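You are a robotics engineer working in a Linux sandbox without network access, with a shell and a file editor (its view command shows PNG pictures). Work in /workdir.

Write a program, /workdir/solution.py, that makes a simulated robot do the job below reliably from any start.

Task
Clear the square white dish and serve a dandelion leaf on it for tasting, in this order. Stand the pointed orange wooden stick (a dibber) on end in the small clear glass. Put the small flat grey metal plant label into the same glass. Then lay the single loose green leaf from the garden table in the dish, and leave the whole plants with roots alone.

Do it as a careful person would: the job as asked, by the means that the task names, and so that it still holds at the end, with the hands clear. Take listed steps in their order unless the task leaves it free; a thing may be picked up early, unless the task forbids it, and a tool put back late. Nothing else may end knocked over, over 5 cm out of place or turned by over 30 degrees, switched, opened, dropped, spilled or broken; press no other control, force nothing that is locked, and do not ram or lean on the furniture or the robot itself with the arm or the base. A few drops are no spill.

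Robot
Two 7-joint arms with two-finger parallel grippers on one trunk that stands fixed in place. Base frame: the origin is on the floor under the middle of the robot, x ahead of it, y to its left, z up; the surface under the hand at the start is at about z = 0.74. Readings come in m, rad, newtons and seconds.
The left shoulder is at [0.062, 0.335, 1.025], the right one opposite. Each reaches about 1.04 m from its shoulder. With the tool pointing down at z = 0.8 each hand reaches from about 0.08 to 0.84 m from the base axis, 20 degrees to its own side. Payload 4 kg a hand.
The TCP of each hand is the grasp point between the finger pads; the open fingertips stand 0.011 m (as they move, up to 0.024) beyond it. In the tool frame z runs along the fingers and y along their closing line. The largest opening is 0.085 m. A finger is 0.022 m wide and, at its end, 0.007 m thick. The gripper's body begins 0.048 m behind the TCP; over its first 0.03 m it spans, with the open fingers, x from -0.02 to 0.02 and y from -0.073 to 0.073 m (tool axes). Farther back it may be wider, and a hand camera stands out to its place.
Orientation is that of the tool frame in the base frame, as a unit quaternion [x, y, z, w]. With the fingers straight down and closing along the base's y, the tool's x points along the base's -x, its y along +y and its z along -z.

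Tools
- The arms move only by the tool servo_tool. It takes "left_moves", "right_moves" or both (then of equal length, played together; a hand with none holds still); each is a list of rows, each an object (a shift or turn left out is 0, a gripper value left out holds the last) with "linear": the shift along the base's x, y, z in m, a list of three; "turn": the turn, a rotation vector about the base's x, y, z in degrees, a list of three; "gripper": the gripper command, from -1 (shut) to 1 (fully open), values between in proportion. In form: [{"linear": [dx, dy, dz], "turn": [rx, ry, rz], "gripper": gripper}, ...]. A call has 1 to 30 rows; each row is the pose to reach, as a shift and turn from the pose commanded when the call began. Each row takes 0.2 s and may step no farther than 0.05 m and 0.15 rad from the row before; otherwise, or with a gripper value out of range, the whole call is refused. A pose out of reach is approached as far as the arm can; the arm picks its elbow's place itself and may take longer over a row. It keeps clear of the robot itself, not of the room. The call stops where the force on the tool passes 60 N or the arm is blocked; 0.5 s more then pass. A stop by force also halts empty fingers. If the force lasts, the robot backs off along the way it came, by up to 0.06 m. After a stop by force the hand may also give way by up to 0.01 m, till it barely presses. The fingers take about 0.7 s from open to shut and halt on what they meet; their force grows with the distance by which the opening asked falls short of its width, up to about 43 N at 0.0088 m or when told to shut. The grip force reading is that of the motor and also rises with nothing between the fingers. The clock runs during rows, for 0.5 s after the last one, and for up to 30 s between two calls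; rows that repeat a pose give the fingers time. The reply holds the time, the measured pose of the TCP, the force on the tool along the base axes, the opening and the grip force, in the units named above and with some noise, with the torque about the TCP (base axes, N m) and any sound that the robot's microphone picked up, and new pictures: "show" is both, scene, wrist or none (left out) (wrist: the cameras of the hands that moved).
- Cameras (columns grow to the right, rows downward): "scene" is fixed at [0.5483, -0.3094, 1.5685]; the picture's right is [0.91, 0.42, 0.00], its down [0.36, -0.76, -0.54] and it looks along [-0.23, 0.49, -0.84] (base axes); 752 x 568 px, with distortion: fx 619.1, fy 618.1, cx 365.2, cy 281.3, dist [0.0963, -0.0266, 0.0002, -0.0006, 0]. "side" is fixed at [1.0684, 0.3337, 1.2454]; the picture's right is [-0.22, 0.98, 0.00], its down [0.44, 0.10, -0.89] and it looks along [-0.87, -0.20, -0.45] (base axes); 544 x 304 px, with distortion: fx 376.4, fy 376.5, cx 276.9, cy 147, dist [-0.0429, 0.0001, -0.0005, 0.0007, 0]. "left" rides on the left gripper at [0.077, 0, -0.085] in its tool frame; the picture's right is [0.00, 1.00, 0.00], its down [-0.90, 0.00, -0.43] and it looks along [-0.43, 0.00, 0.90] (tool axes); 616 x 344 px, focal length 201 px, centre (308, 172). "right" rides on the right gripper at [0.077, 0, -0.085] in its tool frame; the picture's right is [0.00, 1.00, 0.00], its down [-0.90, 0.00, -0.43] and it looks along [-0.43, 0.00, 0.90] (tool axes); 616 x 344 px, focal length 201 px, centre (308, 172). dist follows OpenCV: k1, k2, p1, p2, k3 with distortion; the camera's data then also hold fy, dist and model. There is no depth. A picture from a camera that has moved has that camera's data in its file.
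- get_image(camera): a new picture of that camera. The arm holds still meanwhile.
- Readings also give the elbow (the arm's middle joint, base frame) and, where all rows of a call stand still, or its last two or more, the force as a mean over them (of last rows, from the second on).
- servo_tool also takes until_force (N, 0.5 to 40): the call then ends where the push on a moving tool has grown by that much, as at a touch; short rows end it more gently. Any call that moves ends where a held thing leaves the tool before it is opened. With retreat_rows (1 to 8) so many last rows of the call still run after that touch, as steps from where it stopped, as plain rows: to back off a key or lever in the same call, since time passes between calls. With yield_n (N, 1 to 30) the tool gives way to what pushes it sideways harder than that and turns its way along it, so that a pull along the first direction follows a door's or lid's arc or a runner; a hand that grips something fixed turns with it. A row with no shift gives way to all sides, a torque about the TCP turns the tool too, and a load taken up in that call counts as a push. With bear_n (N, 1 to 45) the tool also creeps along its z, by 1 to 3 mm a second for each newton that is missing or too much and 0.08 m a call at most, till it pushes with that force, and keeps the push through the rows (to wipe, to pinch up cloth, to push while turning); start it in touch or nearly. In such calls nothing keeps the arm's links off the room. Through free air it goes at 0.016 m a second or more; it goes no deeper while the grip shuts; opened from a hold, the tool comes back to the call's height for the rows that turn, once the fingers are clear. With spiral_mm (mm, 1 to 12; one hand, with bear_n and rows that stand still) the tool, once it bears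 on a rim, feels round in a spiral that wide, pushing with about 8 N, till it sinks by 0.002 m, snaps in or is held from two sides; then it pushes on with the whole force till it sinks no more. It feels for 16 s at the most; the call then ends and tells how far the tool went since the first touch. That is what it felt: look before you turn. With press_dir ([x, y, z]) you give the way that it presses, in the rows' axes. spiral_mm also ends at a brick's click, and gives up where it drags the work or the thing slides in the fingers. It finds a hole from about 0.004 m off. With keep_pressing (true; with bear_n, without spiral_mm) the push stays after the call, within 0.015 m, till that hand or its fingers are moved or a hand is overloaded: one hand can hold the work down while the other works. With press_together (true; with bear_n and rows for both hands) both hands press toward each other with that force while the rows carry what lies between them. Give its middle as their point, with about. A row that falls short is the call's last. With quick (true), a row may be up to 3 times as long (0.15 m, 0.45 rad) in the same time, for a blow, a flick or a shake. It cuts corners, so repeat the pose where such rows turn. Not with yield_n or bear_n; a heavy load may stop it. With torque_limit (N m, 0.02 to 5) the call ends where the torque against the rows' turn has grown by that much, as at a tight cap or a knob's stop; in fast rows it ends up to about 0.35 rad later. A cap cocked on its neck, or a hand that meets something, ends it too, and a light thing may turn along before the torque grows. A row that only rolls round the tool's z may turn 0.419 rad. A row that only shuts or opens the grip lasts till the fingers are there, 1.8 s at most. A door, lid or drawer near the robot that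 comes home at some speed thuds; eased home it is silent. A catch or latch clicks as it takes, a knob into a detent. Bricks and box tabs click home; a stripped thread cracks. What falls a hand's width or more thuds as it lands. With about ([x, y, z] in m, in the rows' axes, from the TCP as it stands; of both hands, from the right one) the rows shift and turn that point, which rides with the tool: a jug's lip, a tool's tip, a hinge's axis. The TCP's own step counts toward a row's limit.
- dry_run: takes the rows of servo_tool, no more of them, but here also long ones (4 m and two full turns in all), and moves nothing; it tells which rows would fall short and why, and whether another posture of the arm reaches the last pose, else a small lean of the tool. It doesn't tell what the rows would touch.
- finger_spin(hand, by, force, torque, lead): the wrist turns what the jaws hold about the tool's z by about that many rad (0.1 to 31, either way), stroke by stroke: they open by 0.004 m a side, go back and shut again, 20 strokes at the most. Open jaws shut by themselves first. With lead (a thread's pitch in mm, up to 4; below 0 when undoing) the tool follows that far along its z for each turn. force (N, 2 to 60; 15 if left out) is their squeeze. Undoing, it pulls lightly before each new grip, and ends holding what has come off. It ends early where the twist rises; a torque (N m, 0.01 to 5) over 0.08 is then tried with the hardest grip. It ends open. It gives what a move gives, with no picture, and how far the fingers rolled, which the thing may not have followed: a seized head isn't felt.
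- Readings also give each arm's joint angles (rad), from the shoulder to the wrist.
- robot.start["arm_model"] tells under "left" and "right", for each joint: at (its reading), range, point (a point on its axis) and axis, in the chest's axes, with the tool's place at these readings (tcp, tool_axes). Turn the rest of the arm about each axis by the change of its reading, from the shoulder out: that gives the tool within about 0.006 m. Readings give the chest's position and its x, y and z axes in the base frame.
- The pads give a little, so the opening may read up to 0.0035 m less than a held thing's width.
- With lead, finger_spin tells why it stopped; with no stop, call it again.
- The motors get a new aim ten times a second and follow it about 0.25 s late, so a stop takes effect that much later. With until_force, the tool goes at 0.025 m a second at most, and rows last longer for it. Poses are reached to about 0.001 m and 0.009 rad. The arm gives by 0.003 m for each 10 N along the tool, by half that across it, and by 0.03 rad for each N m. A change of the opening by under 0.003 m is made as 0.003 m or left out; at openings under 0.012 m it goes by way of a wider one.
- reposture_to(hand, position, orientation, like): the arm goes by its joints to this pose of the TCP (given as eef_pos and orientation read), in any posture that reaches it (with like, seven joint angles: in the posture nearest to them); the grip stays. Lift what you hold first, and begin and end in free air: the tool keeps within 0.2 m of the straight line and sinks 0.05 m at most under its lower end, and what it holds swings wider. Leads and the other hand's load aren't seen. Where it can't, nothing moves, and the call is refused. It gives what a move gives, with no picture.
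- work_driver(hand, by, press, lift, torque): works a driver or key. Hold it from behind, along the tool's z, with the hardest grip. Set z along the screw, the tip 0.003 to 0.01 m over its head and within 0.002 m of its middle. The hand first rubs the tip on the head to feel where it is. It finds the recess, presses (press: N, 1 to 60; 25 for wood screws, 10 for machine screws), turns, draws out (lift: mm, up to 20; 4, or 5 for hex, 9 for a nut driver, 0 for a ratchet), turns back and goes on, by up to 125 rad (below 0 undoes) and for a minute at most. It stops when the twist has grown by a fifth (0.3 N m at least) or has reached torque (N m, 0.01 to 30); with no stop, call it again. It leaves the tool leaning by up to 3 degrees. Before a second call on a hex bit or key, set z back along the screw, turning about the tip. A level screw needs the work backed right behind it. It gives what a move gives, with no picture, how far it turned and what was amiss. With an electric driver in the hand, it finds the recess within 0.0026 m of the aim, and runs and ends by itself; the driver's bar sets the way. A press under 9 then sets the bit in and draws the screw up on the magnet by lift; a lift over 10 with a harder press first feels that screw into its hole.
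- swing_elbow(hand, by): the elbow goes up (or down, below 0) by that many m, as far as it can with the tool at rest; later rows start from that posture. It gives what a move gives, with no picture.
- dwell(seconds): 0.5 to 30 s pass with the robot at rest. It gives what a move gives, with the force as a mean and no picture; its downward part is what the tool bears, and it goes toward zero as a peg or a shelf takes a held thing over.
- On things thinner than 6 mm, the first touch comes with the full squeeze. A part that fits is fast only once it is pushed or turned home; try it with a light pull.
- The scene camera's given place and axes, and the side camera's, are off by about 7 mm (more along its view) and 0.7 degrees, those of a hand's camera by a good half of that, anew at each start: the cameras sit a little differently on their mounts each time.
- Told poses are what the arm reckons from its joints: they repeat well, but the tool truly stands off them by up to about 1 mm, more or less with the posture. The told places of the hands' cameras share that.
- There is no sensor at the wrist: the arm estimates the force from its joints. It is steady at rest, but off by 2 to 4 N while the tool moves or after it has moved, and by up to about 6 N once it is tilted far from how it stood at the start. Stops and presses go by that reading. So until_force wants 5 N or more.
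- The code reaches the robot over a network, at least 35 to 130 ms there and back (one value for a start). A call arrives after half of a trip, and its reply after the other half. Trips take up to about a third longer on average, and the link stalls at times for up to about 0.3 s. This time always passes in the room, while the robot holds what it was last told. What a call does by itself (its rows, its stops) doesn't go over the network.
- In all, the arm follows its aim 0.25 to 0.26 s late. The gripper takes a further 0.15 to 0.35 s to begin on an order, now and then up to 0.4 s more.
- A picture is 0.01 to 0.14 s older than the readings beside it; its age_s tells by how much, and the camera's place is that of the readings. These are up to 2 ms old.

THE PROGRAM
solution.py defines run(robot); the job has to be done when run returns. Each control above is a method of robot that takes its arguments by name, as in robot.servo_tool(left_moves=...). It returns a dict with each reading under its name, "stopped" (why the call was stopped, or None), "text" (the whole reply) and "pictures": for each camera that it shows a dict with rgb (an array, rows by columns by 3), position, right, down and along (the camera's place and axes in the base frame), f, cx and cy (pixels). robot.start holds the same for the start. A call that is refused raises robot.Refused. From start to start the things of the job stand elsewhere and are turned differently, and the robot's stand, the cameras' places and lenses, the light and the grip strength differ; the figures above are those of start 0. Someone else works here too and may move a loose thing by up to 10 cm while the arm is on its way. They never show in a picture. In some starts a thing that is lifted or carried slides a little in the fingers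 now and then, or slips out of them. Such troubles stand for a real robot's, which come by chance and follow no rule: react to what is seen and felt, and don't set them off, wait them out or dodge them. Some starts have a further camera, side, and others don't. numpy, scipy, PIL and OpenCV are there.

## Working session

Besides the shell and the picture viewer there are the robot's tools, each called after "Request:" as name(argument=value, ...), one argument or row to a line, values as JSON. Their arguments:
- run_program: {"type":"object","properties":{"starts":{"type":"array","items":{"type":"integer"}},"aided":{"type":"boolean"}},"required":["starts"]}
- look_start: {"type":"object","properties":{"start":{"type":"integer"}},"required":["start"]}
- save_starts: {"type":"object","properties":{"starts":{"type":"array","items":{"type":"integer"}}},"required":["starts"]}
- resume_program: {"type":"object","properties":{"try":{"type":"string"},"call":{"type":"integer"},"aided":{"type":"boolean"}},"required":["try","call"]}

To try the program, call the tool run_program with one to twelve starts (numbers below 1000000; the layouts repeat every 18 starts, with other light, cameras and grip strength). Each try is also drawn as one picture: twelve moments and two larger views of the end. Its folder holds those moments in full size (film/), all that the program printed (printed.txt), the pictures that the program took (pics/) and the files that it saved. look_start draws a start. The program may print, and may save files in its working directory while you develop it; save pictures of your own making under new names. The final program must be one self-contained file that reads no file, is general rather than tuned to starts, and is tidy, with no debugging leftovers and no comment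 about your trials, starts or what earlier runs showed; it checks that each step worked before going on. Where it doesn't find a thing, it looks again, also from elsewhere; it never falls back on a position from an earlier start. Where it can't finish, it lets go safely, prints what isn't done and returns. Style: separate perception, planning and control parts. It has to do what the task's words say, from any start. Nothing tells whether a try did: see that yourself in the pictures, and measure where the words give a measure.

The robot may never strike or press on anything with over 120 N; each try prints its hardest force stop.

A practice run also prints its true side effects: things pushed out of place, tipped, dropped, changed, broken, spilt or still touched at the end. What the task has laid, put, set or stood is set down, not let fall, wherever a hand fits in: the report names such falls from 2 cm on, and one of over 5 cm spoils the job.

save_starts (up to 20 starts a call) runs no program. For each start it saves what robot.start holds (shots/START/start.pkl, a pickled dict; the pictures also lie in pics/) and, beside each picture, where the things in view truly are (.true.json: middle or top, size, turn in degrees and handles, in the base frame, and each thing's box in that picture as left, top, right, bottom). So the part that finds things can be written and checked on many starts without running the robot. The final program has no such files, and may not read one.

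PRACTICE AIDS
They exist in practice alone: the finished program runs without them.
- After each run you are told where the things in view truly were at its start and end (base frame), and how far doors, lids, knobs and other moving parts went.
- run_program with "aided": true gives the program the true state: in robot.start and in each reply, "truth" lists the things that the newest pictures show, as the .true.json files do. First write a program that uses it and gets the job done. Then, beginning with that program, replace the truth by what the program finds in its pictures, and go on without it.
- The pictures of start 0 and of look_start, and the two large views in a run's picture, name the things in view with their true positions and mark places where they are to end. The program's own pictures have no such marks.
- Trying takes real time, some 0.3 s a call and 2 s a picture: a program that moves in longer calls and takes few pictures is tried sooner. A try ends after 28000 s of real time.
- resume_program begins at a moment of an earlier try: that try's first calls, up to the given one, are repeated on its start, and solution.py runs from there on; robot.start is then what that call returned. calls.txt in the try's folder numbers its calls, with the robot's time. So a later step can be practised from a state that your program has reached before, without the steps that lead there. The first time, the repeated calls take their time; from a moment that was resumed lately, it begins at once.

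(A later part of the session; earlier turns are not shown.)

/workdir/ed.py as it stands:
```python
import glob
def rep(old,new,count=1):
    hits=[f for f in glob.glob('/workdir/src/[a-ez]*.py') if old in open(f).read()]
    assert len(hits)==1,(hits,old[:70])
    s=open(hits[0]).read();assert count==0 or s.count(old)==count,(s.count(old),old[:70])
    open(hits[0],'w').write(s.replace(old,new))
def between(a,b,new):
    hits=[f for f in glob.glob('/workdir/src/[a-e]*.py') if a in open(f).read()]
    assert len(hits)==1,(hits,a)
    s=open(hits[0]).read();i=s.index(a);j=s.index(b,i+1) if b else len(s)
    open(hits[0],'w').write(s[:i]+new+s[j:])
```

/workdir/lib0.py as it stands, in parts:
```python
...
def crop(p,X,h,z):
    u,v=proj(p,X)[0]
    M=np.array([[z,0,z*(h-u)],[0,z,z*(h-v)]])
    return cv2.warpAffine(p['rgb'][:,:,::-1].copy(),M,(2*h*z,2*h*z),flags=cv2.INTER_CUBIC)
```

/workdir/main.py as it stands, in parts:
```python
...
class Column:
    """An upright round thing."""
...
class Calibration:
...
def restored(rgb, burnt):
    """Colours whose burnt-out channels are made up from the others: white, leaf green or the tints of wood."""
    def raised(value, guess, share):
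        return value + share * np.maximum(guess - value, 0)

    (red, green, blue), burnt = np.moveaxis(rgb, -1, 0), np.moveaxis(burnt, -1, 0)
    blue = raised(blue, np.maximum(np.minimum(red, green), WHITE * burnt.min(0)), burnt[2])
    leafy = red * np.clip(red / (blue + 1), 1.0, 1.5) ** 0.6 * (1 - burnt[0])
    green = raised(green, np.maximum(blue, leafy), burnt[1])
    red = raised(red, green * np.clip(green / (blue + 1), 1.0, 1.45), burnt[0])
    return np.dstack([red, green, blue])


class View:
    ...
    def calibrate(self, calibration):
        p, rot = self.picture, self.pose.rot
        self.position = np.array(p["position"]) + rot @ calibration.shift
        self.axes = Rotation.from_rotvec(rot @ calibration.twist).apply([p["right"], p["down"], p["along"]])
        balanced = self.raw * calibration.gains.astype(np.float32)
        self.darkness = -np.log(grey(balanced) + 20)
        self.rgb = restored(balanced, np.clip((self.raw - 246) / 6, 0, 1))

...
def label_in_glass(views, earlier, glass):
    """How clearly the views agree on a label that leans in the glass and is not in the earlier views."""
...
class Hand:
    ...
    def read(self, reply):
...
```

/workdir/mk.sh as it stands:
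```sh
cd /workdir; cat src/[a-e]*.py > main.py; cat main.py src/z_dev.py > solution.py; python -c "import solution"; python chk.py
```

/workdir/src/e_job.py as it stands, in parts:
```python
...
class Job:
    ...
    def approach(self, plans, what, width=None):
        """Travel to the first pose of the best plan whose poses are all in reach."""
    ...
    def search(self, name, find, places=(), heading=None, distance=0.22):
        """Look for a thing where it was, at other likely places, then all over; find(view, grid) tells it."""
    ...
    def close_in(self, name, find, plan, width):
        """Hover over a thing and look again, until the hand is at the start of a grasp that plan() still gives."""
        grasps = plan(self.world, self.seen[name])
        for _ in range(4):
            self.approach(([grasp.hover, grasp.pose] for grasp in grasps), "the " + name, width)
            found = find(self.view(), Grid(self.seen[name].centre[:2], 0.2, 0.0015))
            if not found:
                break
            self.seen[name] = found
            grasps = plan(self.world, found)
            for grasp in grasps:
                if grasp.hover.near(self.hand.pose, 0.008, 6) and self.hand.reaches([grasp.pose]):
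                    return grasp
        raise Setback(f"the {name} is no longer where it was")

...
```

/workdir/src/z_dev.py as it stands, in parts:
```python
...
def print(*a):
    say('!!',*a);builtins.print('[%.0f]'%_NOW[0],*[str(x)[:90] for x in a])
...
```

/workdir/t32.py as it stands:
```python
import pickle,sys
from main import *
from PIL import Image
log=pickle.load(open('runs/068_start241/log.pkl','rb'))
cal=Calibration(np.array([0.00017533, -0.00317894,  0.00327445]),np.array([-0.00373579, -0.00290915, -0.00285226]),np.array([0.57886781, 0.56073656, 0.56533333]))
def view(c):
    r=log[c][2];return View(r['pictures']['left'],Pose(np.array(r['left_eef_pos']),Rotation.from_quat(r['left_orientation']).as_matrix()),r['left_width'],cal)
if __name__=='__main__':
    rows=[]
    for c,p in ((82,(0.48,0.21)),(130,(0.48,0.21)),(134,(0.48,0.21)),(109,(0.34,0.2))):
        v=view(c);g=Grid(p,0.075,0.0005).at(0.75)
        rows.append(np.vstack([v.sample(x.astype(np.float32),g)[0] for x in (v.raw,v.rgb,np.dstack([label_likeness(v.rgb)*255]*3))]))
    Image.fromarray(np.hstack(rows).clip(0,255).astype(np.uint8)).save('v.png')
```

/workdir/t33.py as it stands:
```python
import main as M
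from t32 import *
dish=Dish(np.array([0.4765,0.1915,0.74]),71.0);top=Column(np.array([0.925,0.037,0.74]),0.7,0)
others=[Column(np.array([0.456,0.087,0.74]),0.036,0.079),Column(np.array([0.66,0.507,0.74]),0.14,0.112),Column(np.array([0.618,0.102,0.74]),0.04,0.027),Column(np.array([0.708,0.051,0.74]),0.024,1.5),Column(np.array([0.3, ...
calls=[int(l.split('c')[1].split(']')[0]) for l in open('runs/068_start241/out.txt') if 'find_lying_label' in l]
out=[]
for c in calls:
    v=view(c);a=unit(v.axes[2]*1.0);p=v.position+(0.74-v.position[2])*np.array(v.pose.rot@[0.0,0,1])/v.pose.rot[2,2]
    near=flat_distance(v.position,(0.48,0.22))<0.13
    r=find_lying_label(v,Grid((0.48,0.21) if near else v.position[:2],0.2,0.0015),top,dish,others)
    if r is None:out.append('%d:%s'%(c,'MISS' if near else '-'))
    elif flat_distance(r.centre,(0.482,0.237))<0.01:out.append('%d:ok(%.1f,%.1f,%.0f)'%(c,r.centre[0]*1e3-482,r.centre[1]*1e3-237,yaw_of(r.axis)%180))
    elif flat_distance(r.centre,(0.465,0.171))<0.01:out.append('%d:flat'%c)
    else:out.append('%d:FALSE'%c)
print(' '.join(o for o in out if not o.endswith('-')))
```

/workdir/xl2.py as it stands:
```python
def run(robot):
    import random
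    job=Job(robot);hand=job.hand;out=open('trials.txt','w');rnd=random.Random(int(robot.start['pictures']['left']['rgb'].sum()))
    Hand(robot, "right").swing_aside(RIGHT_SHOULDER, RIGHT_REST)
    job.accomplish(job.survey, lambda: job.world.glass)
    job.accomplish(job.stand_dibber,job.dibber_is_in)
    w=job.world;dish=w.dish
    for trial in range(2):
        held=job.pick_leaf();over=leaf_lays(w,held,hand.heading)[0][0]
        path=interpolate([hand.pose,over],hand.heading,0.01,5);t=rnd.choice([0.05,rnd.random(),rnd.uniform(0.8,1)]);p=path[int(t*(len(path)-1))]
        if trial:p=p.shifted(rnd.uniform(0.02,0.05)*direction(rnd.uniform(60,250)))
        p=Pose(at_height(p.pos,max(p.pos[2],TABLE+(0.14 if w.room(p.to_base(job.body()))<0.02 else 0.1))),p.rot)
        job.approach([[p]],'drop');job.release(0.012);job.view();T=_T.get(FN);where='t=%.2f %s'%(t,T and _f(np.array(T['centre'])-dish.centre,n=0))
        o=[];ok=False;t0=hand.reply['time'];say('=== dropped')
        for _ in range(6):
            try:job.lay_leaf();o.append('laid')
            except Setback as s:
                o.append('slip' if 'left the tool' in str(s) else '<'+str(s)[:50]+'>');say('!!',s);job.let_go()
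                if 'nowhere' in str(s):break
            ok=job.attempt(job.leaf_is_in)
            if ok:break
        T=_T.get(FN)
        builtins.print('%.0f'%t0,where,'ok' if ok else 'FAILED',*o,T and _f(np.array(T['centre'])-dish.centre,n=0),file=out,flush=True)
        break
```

```bash
cd /workdir; cat > e1.py <<'E'
from ed import *
rep('''    leafy = red * np.clip(red / (blue + 1), 1.0, 1.5) ** 0.6 * (1 - burnt[0])
    green = raised(green, np.maximum(blue, leafy), burnt[1])
    red = raised(red, green * np.clip(green / (blue + 1), 1.0, 1.45), burnt[0])
    return np.dstack([red, green, blue])
''','''    woody = np.interp(blue, [150, 170], [1.12, 1.0])   # what is no brighter than wood has at least its tint
    leafy = red * np.clip(red / (blue + 1), 1.0, 1.5) ** 0.6 * (1 - burnt[0])
    green = raised(green, np.maximum(blue * woody, leafy), burnt[1])
    red = raised(red, green * np.clip(green / (blue + 1), woody, 1.45), burnt[0])
    return np.dstack([red, green, blue]).astype(np.float32)
''')
rep("np.clip((self.raw - 246) / 6, 0, 1)","np.clip((self.raw - 250) / 3, 0, 1)")
rep('''        for _ in range(4):
            self.approach(([grasp.hover, grasp.pose] for grasp in grasps), "the " + name, width)
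''','''        for _ in range(6):
            self.approach(([grasp.hover, grasp.pose] for grasp in grasps), "the " + name, width)
''')
rep('''            if not found:
                break
            self.seen[name] = found
            grasps''','''            if not found:
                continue
            self.seen[name] = found
            grasps''')
E
python e1.py; sh mk.sh; python t33.py; cat > t35.py <<'E'
from t32 import *
import re
L=open('runs/068_start241/out.txt').read().split('\n')
pc=[i for i,l in enumerate(log) if l[2].get('pictures')]
def last3(c): return [view(i) for i in [i for i in pc if i<=c][-3:]]
cs=[int(re.search(r'c(\d+)\]',l).group(1)) for l in L if 'find_standing' in l]
g=Column(np.array([0.3,0.101,0.74]),0.027,0.058)
print([(c,round(float(label_in_glass(last3(c),last3(cs[0]),g)),2)) for c in cs[1:]])
E
python t35.py; python t32.py
```

```text
unused: [] []
long: []
56:flat 60:flat 82:MISS 85:MISS 97:MISS 106:ok(0.4,-0.1,70) 109:MISS 113:MISS 127:MISS 130:ok(0.1,0.3,71) 134:MISS 149:MISS 152:MISS 188:MISS 203:MISS 209:ok(0.1,0.5,72) 212:MISS 216:MISS 230:MISS 233:MISS 248:MISS 254:ok(0.5,0.9,70) 257:MISS 261:MISS 278:MISS 281:MISS 296:ok(0.4,0.4,70) 299:ok(0.2,0.1,71) 303:ok(0.4,-0.2,71)
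[(124, 0.16), (146, 0.05), (179, 0.06), (227, 0.19), (275, 0.07), (324, 0.36)]
```

```bash
cd /workdir; time timeout 560 python tc.py main nxc 6 | grep -v "^. ... \(-lig#[0-9]* [0-9.]*(ref 0.[0-2][0-9])\(; \)*\|leaf_ang#[0-9]* [4-6].[0-9]\(; \)*\)*$"
```

```text
== n cal 0.0 gain 0.0 table 1.1 dish 0.0 obst36 0.0 obst140 0.0 obst40 0.0 obst24 0.0 lying_dibber 0.1 lying_dibber_ang 0.0 leaf 0.0 leaf_ang 0.0 gsurvey 0.0 glass 0.0 -gscore 0.0 standing_dibber 0.0 standing_dibber_ang 0.0 lying_label 0.0 lying_label_ang 0.0 -lig 8.7 lid 0.0
x 230 leaf_ang#5 5.2; leaf#28 6.5; leaf_ang#28 5.1
== x cal 0.1 gain 0.1 table 2.0 dish 0.2 obst36 0.0 obst140 0.0 obst40 0.0 obst24 0.0 lying_dibber 0.5 lying_dibber_ang 0.2 leaf 1.9 leaf_ang 5.0 gsurvey 0.0 glass 1.2 -gscore 0.0 standing_dibber 0.1 standing_dibber_ang 0.1 lying_label 0.3 lying_label_ang 0.4 -lig 9.4 lid 0.0
== c cal 0.0 gain 0.1 table 1.0 dish 0.1 obst36 0.0 obst140 0.0 obst40 0.0 obst24 0.0 lying_dibber 0.2 lying_dibber_ang 0.1 leaf 1.5 leaf_ang 1.4 gsurvey 0.0 glass 0.0 -gscore 0.0 standing_dibber 0.1 standing_dibber_ang 0.1 lying_label 0.2 lying_label_ang 0.2 -lig 8.4 lid 0.0
real	3m28.512s
user	6m40.650s
sys	0m2.957s
```

Request:
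run_program(
  starts=[241,1005,1053],
)

```text
start 241: the program ran to its end; ended at 250 s after 151 calls; force stops 0; side effects: none; picture: runs/069_start241/film.png
truly, at the start (base frame, m): wooden dibber middle [0.43, 0.162, 0.76], turned 161.0 degrees; small glass top [0.3, 0.101, 0.749], turned 30.0 degrees; zinc plant label middle [0.465, 0.171, 0.747], turned -22.0 degrees; dandelion leaf middle [0.42, -0.121, 0.741], its own corners [[0.368, -0.068, 0.741], [0.431, -0.165, 0.743], [0.464, -0.154, 0.743], [0.373, -0.064, 0.741]], 100% lying open; dish top [0.478, 0.191, 0.746], turned 71.0 degrees; twine spool middle [0.456, 0.086, 0.778], turned 90.0 degrees; short twine middle [0.541, 0.027, 0.741]; twine end middle [0.502, 0.082, 0.752]; twine coil middle [0.542, 0.114, 0.742]; small glass middle [0.3, 0.101, 0.769], turned 30.0 degrees; cigarette stub middle [0.611, 0.096, 0.76], turned 98.0 degrees; cigarette stub middle [0.618, 0.086, 0.753], turned 170.0 degrees; cigarette stub middle [0.625, 0.098, 0.76], turned 78.0 degrees; chopping board middle [0.664, -0.161, 0.744], turned -48.0 degrees; cigarette stub middle [0.624, 0.097, 0.753], turned -174.0 degrees; cigarette stub middle [0.617, 0.108, 0.753], turned 174.0 degrees
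truly, at the end (base frame, m): wooden dibber middle [0.283, 0.092, 0.812], turned -148.0 degrees; small glass top [0.3, 0.101, 0.749], turned 30.0 degrees; zinc plant label middle [0.299, 0.101, 0.777], turned 31.0 degrees; dandelion leaf middle [0.464, 0.198, 0.755], its own corners [[0.429, 0.249, 0.779], [0.457, 0.158, 0.747], [0.492, 0.152, 0.751], [0.434, 0.251, 0.783]], 100% lying open; dish top [0.478, 0.191, 0.746], turned 71.0 degrees; square dish middle [0.478, 0.191, 0.749], turned 71.0 degrees; twine spool middle [0.456, 0.086, 0.778], turned 90.0 degrees; twine end middle [0.502, 0.082, 0.752]; twine coil middle [0.542, 0.114, 0.742]; cigarette stub middle [0.611, 0.096, 0.76], turned 98.0 degrees; small glass middle [0.3, 0.101, 0.769], turned 30.0 degrees; cigarette stub middle [0.622, 0.119, 0.753], turned -178.0 degrees; cigarette stub middle [0.617, 0.108, 0.753], turned 174.0 degrees; cigarette stub middle [0.625, 0.098, 0.76], turned 78.0 degrees; ashtray middle [0.62, 0.102, 0.753], turned 90.0 degrees; cigarette stub middle [0.624, 0.097, 0.753], turned -174.0 degrees
[250] The job is done.

start 1005: the program ran to its end; ended at 230 s after 135 calls; force stops 0; side effects: none; picture: runs/069_start1005/film.png
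truly, at the start (base frame, m): wooden dibber middle [0.48, 0.113, 0.76], turned 161.0 degrees; small glass top [0.41, 0.011, 0.749], turned -141.0 degrees; zinc plant label middle [0.514, 0.121, 0.747], turned -22.0 degrees; dandelion leaf middle [0.47, -0.171, 0.741], its own corners [[0.418, -0.118, 0.741], [0.481, -0.215, 0.743], [0.514, -0.204, 0.743], [0.423, -0.114, 0.741]], 100% lying open; dish top [0.527, 0.141, 0.746], turned 71.0 degrees; twine spool middle [0.506, 0.036, 0.778], turned 90.0 degrees; short twine middle [0.591, -0.023, 0.741]; small glass middle [0.41, 0.011, 0.769], turned -141.0 degrees; twine end middle [0.552, 0.032, 0.752]; square dish middle [0.527, 0.141, 0.749], turned 71.0 degrees; chopping board middle [0.714, -0.21, 0.744], turned -48.0 degrees; cigarette stub middle [0.661, 0.046, 0.76], turned 98.0 degrees; cigarette stub middle [0.668, 0.036, 0.753], turned 170.0 degrees; twine coil middle [0.592, 0.064, 0.742]; cigarette stub middle [0.675, 0.048, 0.76], turned 78.0 degrees; cigarette stub middle [0.674, 0.047, 0.753], turned -174.0 degrees
truly, at the end (base frame, m): wooden dibber middle [0.401, -0.007, 0.812], turned -115.0 degrees; small glass top [0.41, 0.011, 0.749], turned -141.0 degrees; zinc plant label middle [0.409, 0.013, 0.771], turned 14.0 degrees; dandelion leaf middle [0.517, 0.144, 0.75], its own corners [[0.48, 0.203, 0.757], [0.513, 0.101, 0.751], [0.549, 0.099, 0.749], [0.483, 0.202, 0.763]], 100% lying open; dish top [0.527, 0.142, 0.746], turned 71.0 degrees; square dish middle [0.527, 0.142, 0.749], turned 71.0 degrees; twine spool middle [0.506, 0.036, 0.778], turned 90.0 degrees; twine end middle [0.552, 0.032, 0.752]; twine coil middle [0.592, 0.064, 0.742]; small glass middle [0.41, 0.011, 0.769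], turned -141.0 degrees; cigarette stub middle [0.661, 0.046, 0.76], turned 98.0 degrees; cigarette stub middle [0.672, 0.069, 0.753], turned -178.0 degrees; cigarette stub middle [0.667, 0.058, 0.753], turned 174.0 degrees; cigarette stub middle [0.675, 0.048, 0.76], turned 78.0 degrees; ashtray middle [0.67, 0.052, 0.753], turned 90.0 degrees; cigarette stub middle [0.674, 0.047, 0.753], turned -174.0 degrees
[230] The job is done.

start 1053: the program ran to its end; ended at 200 s after 126 calls; force stops 0; side effects: none; picture: runs/069_start1053/film.png
truly, at the start (base frame, m): wooden dibber middle [0.48, 0.113, 0.76], turned 161.0 degrees; small glass top [0.312, 0.121, 0.749], turned -59.0 degrees; zinc plant label middle [0.514, 0.121, 0.747], turned -22.0 degrees; dandelion leaf middle [0.47, -0.171, 0.741], its own corners [[0.418, -0.118, 0.741], [0.481, -0.215, 0.743], [0.514, -0.204, 0.743], [0.423, -0.114, 0.741]], 100% lying open; dish top [0.527, 0.141, 0.746], turned 71.0 degrees; wooden salad bowl middle [0.715, 0.46, 0.795], turned 90.0 degrees; square dish middle [0.527, 0.141, 0.749], turned 71.0 degrees; twine spool middle [0.506, 0.036, 0.778], turned 90.0 degrees; small glass middle [0.312, 0.121, 0.769], turned -59.0 degrees; twine end middle [0.552, 0.032, 0.752]; short twine middle [0.591, -0.023, 0.741]; dandelion flower middle [0.788, 0.248, 0.748], turned 124.0 degrees; twine coil middle [0.592, 0.064, 0.742]; dandelion flower middle [0.816, 0.288, 0.748], turned 113.0 degrees; cigarette stub middle [0.672, 0.069, 0.753], turned -178.0 degrees; cigarette stub middle [0.661, 0.046, 0.76], turned 98.0 degrees
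truly, at the end (base frame, m): wooden dibber middle [0.292, 0.125, 0.811], turned 163.0 degrees; small glass top [0.312, 0.121, 0.749], turned -59.0 degrees; zinc plant label middle [0.314, 0.128, 0.772], turned -21.0 degrees; dandelion leaf middle [0.525, 0.141, 0.75], its own corners [[0.489, 0.203, 0.757], [0.525, 0.097, 0.747], [0.559, 0.098, 0.752], [0.487, 0.199, 0.762]], 100% lying open; dish top [0.527, 0.142, 0.746], turned 71.0 degrees; square dish middle [0.527, 0.142, 0.749], turned 71.0 degrees; twine spool middle [0.506, 0.036, 0.778], turned 90.0 degrees; twine end middle [0.552, 0.032, 0.752]; twine coil middle [0.592, 0.064, 0.742]; cigarette stub middle [0.661, 0.046, 0.76], turned 98.0 degrees; small glass middle [0.312, 0.121, 0.769], turned -59.0 degrees; cigarette stub middle [0.672, 0.069, 0.753], turned -178.0 degrees; cigarette stub middle [0.667, 0.058, 0.753], turned 174.0 degrees; cigarette stub middle [0.675, 0.048, 0.76], turned 78.0 degrees; ashtray middle [0.67, 0.052, 0.753], turned 90.0 degrees; cigarette stub middle [0.674, 0.047, 0.753], turned -174.0 degrees
[200] The job is done.
```

```bash
cd /workdir; ls runs/069_start241/film; python - <<'E'
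from PIL import Image
import glob
im=Image.new('RGB',(1300,520))
for i,d in enumerate(('069_start241','069_start1053')):
    f=sorted(glob.glob('runs/%s/film/*'%d))[-1];a=Image.open(f);print(f,a.size)
    a=Image.open('runs/%s/film.png'%d).crop((0,600,640,1000));im.paste(a,(650*i,0))
f=sorted(glob.glob('runs/069_start241/pics/*_left.png'))[-1]
g=sorted(glob.glob('runs/069_start1053/pics/*_left.png'))[-1]
im2=Image.new('RGB',(1300,750));im2.paste(im,(0,0));im2.paste(Image.open(f),(0,404));im2.paste(Image.open(g),(650,404));im2.save('v.png')
E
grep "leaf" runs/069_start241/out.txt | cut -c1-130
```

```text
00_0s.png
01_19s.png
02_47s.png
03_64s.png
04_85s.png
05_104s.png
06_116s.png
07_137s.png
08_162s.png
09_190s.png
10_223s.png
11_250s.png
runs/069_start241/film/11_250s.png (640, 400)
runs/069_start1053/film/11_200s.png (640, 400)
[ 30.9 c20] find_leaf 0.1s (426.6,-126.2,742.0) yaw -54.5 el 0.0 
[217.2 c130] find_leaf 0.0s (427.1,-127.7,742.0) yaw -54.6 el 0.0 
[217.2 c130] leaf_grasps 0.0s 35
[220.4 c132] chose the leaf (401.6,-91.8,764.0) h125 z(-0.00,0.00,-1.00) room 91.8
[221.3 c133] find_leaf 0.0s (430.6,-131.5,742.0) yaw -51.8 el 0.0 
[221.3 c133] leaf_grasps 0.0s 35
[232.9 c140] leaf_lays 0.0s 12
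[247.7 c150] leaf_in_dish 0.0s 1.0 
```

View /workdir/v.png

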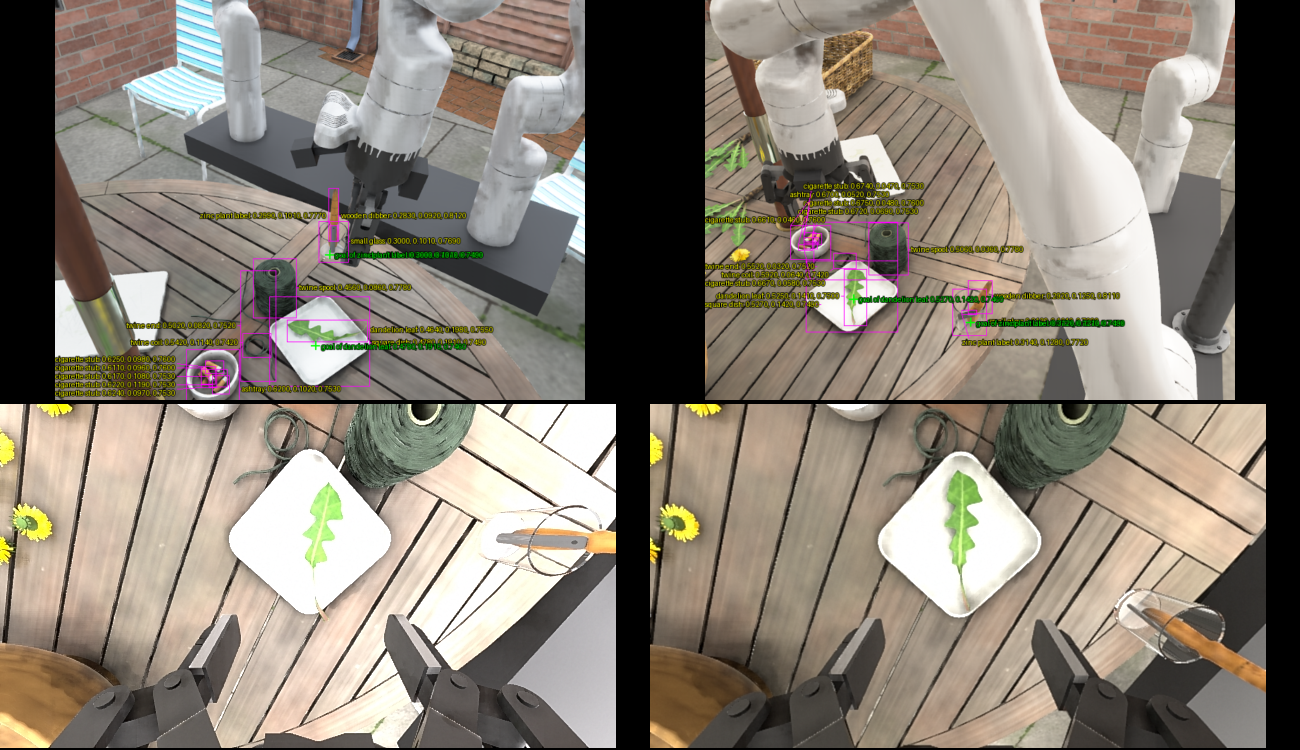

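```bash
cd /workdir; sh mk.sh; cp main.py solution.py; diff ref_main.py solution.py; grep -c "pickle\|truth\|open(" solution.py
```

```text
unused: [] []
long: []
246a247
> WHITE = 215.0                            # the dish's brightness in such a picture
256a258,271
> def restored(rgb, burnt):
>     """Colours whose burnt-out channels are made up from the others: white, leaf green or the tints of wood."""
>     def raised(value, guess, share):
>         return value + share * np.maximum(guess - value, 0)
> 
>     (red, green, blue), burnt = np.moveaxis(rgb, -1, 0), np.moveaxis(burnt, -1, 0)
>     blue = raised(blue, np.maximum(np.minimum(red, green), WHITE * burnt.min(0)), burnt[2])
>     woody = np.interp(blue, [150, 170], [1.12, 1.0])   # what is no brighter than wood has at least its tint
>     leafy = red * np.clip(red / (blue + 1), 1.0, 1.5) ** 0.6 * (1 - burnt[0])
>     green = raised(green, np.maximum(blue * woody, leafy), burnt[1])
>     red = raised(red, green * np.clip(green / (blue + 1), woody, 1.45), burnt[0])
>     return np.dstack([red, green, blue]).astype(np.float32)
> 
> 
275c290,292
<         self.rgb = self.raw * calibration.gains.astype(np.float32)
---
>         balanced = self.raw * calibration.gains.astype(np.float32)
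>         self.darkness = -np.log(grey(balanced) + 20)
>         self.rgb = restored(balanced, np.clip((self.raw - 250) / 3, 0, 1))
345c362
<             image, seen = view.sample(np.log(grey(view.rgb) + 20), points)
---
>             image, seen = view.sample(view.darkness, points)
415,418d431
< def darkness(rgb):
<     return -np.log(grey(rgb) + 20)
< 
< 
482c495
<     """The round table top, from the part of its edge that faces the robot."""
---
>     """The round table top, from the part of its edge that faces the robot; in bright pictures it is white there."""
485c498,499
<     best, _ = fit_outline(views, is_wood, lambda p, _: (at_height(p, TABLE) + TABLE_RADIUS * normals, normals),
---
>     best, _ = fit_outline(views, lambda rgb: is_wood(rgb) | is_white(rgb),
>                           lambda p, _: (at_height(p, TABLE) + TABLE_RADIUS * normals, normals),
546c560
<         image, seen = view.sample(darkness(view.rgb), points)
---
>         image, seen = view.sample(view.darkness, points)
1231,1234c1245,1249
<         self.lean = 180.0           # the way in which the dibber is stood to lean
<         self.glass_views = []       # of the glass with the dibber alone in it
<         self.label_lifted = False   # since it was last seen lying
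<         self.label_gone = False     # it left the fingers on the way to the glass and has not been seen lying since
---
>         self.lean = 180.0             # the way in which the dibber is stood to lean
>         self.glass_views = []         # of the glass with the dibber alone in it
>         self.label_lifted = False     # since it was last seen lying; so too the next two
>         self.label_released = False   # inside the glass
>         self.label_missing = False    # in a search of the whole table
1377c1392
<         for _ in range(4):
---
>         for _ in range(6):
1381c1396
<                 break
---
>                 continue
1569c1584
<             self.label_gone = self.label_lifted
---
>             self.label_missing = self.label_lifted
1571c1586
<             self.label_gone = self.label_lifted = False
---
>             self.label_lifted = self.label_released = self.label_missing = False
1595c1610
<         self.label_gone = True
---
>         self.label_released = True
1600c1615
<         """The label shows in the glass; edge on it shows faintly, which will do if it lies nowhere else."""
---
>         """The label shows in the glass.  Edge on it hardly shows; then it has to have gone there and nowhere else."""
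1603,1604c1618
<         clarity = label_in_glass(views, self.glass_views, world.glass)
<         if not world.standing or clarity < (0.1 if self.label_gone else 0.3):
---
>         if not world.standing:
1606c1620,1622
<         return clarity > 0.3 or not self.find_label(views[0], Grid(world.glass.centre[:2], 0.2, 0.0015))
---
>         clarity = label_in_glass(views, self.glass_views, world.glass)
>         signs = sum([clarity > 0.1, self.label_released, self.label_missing])
>         return clarity > 0.3 or signs >= 2 and not self.find_label(views[0], Grid(world.glass.centre[:2], 0.2, 0.0015))
0
```

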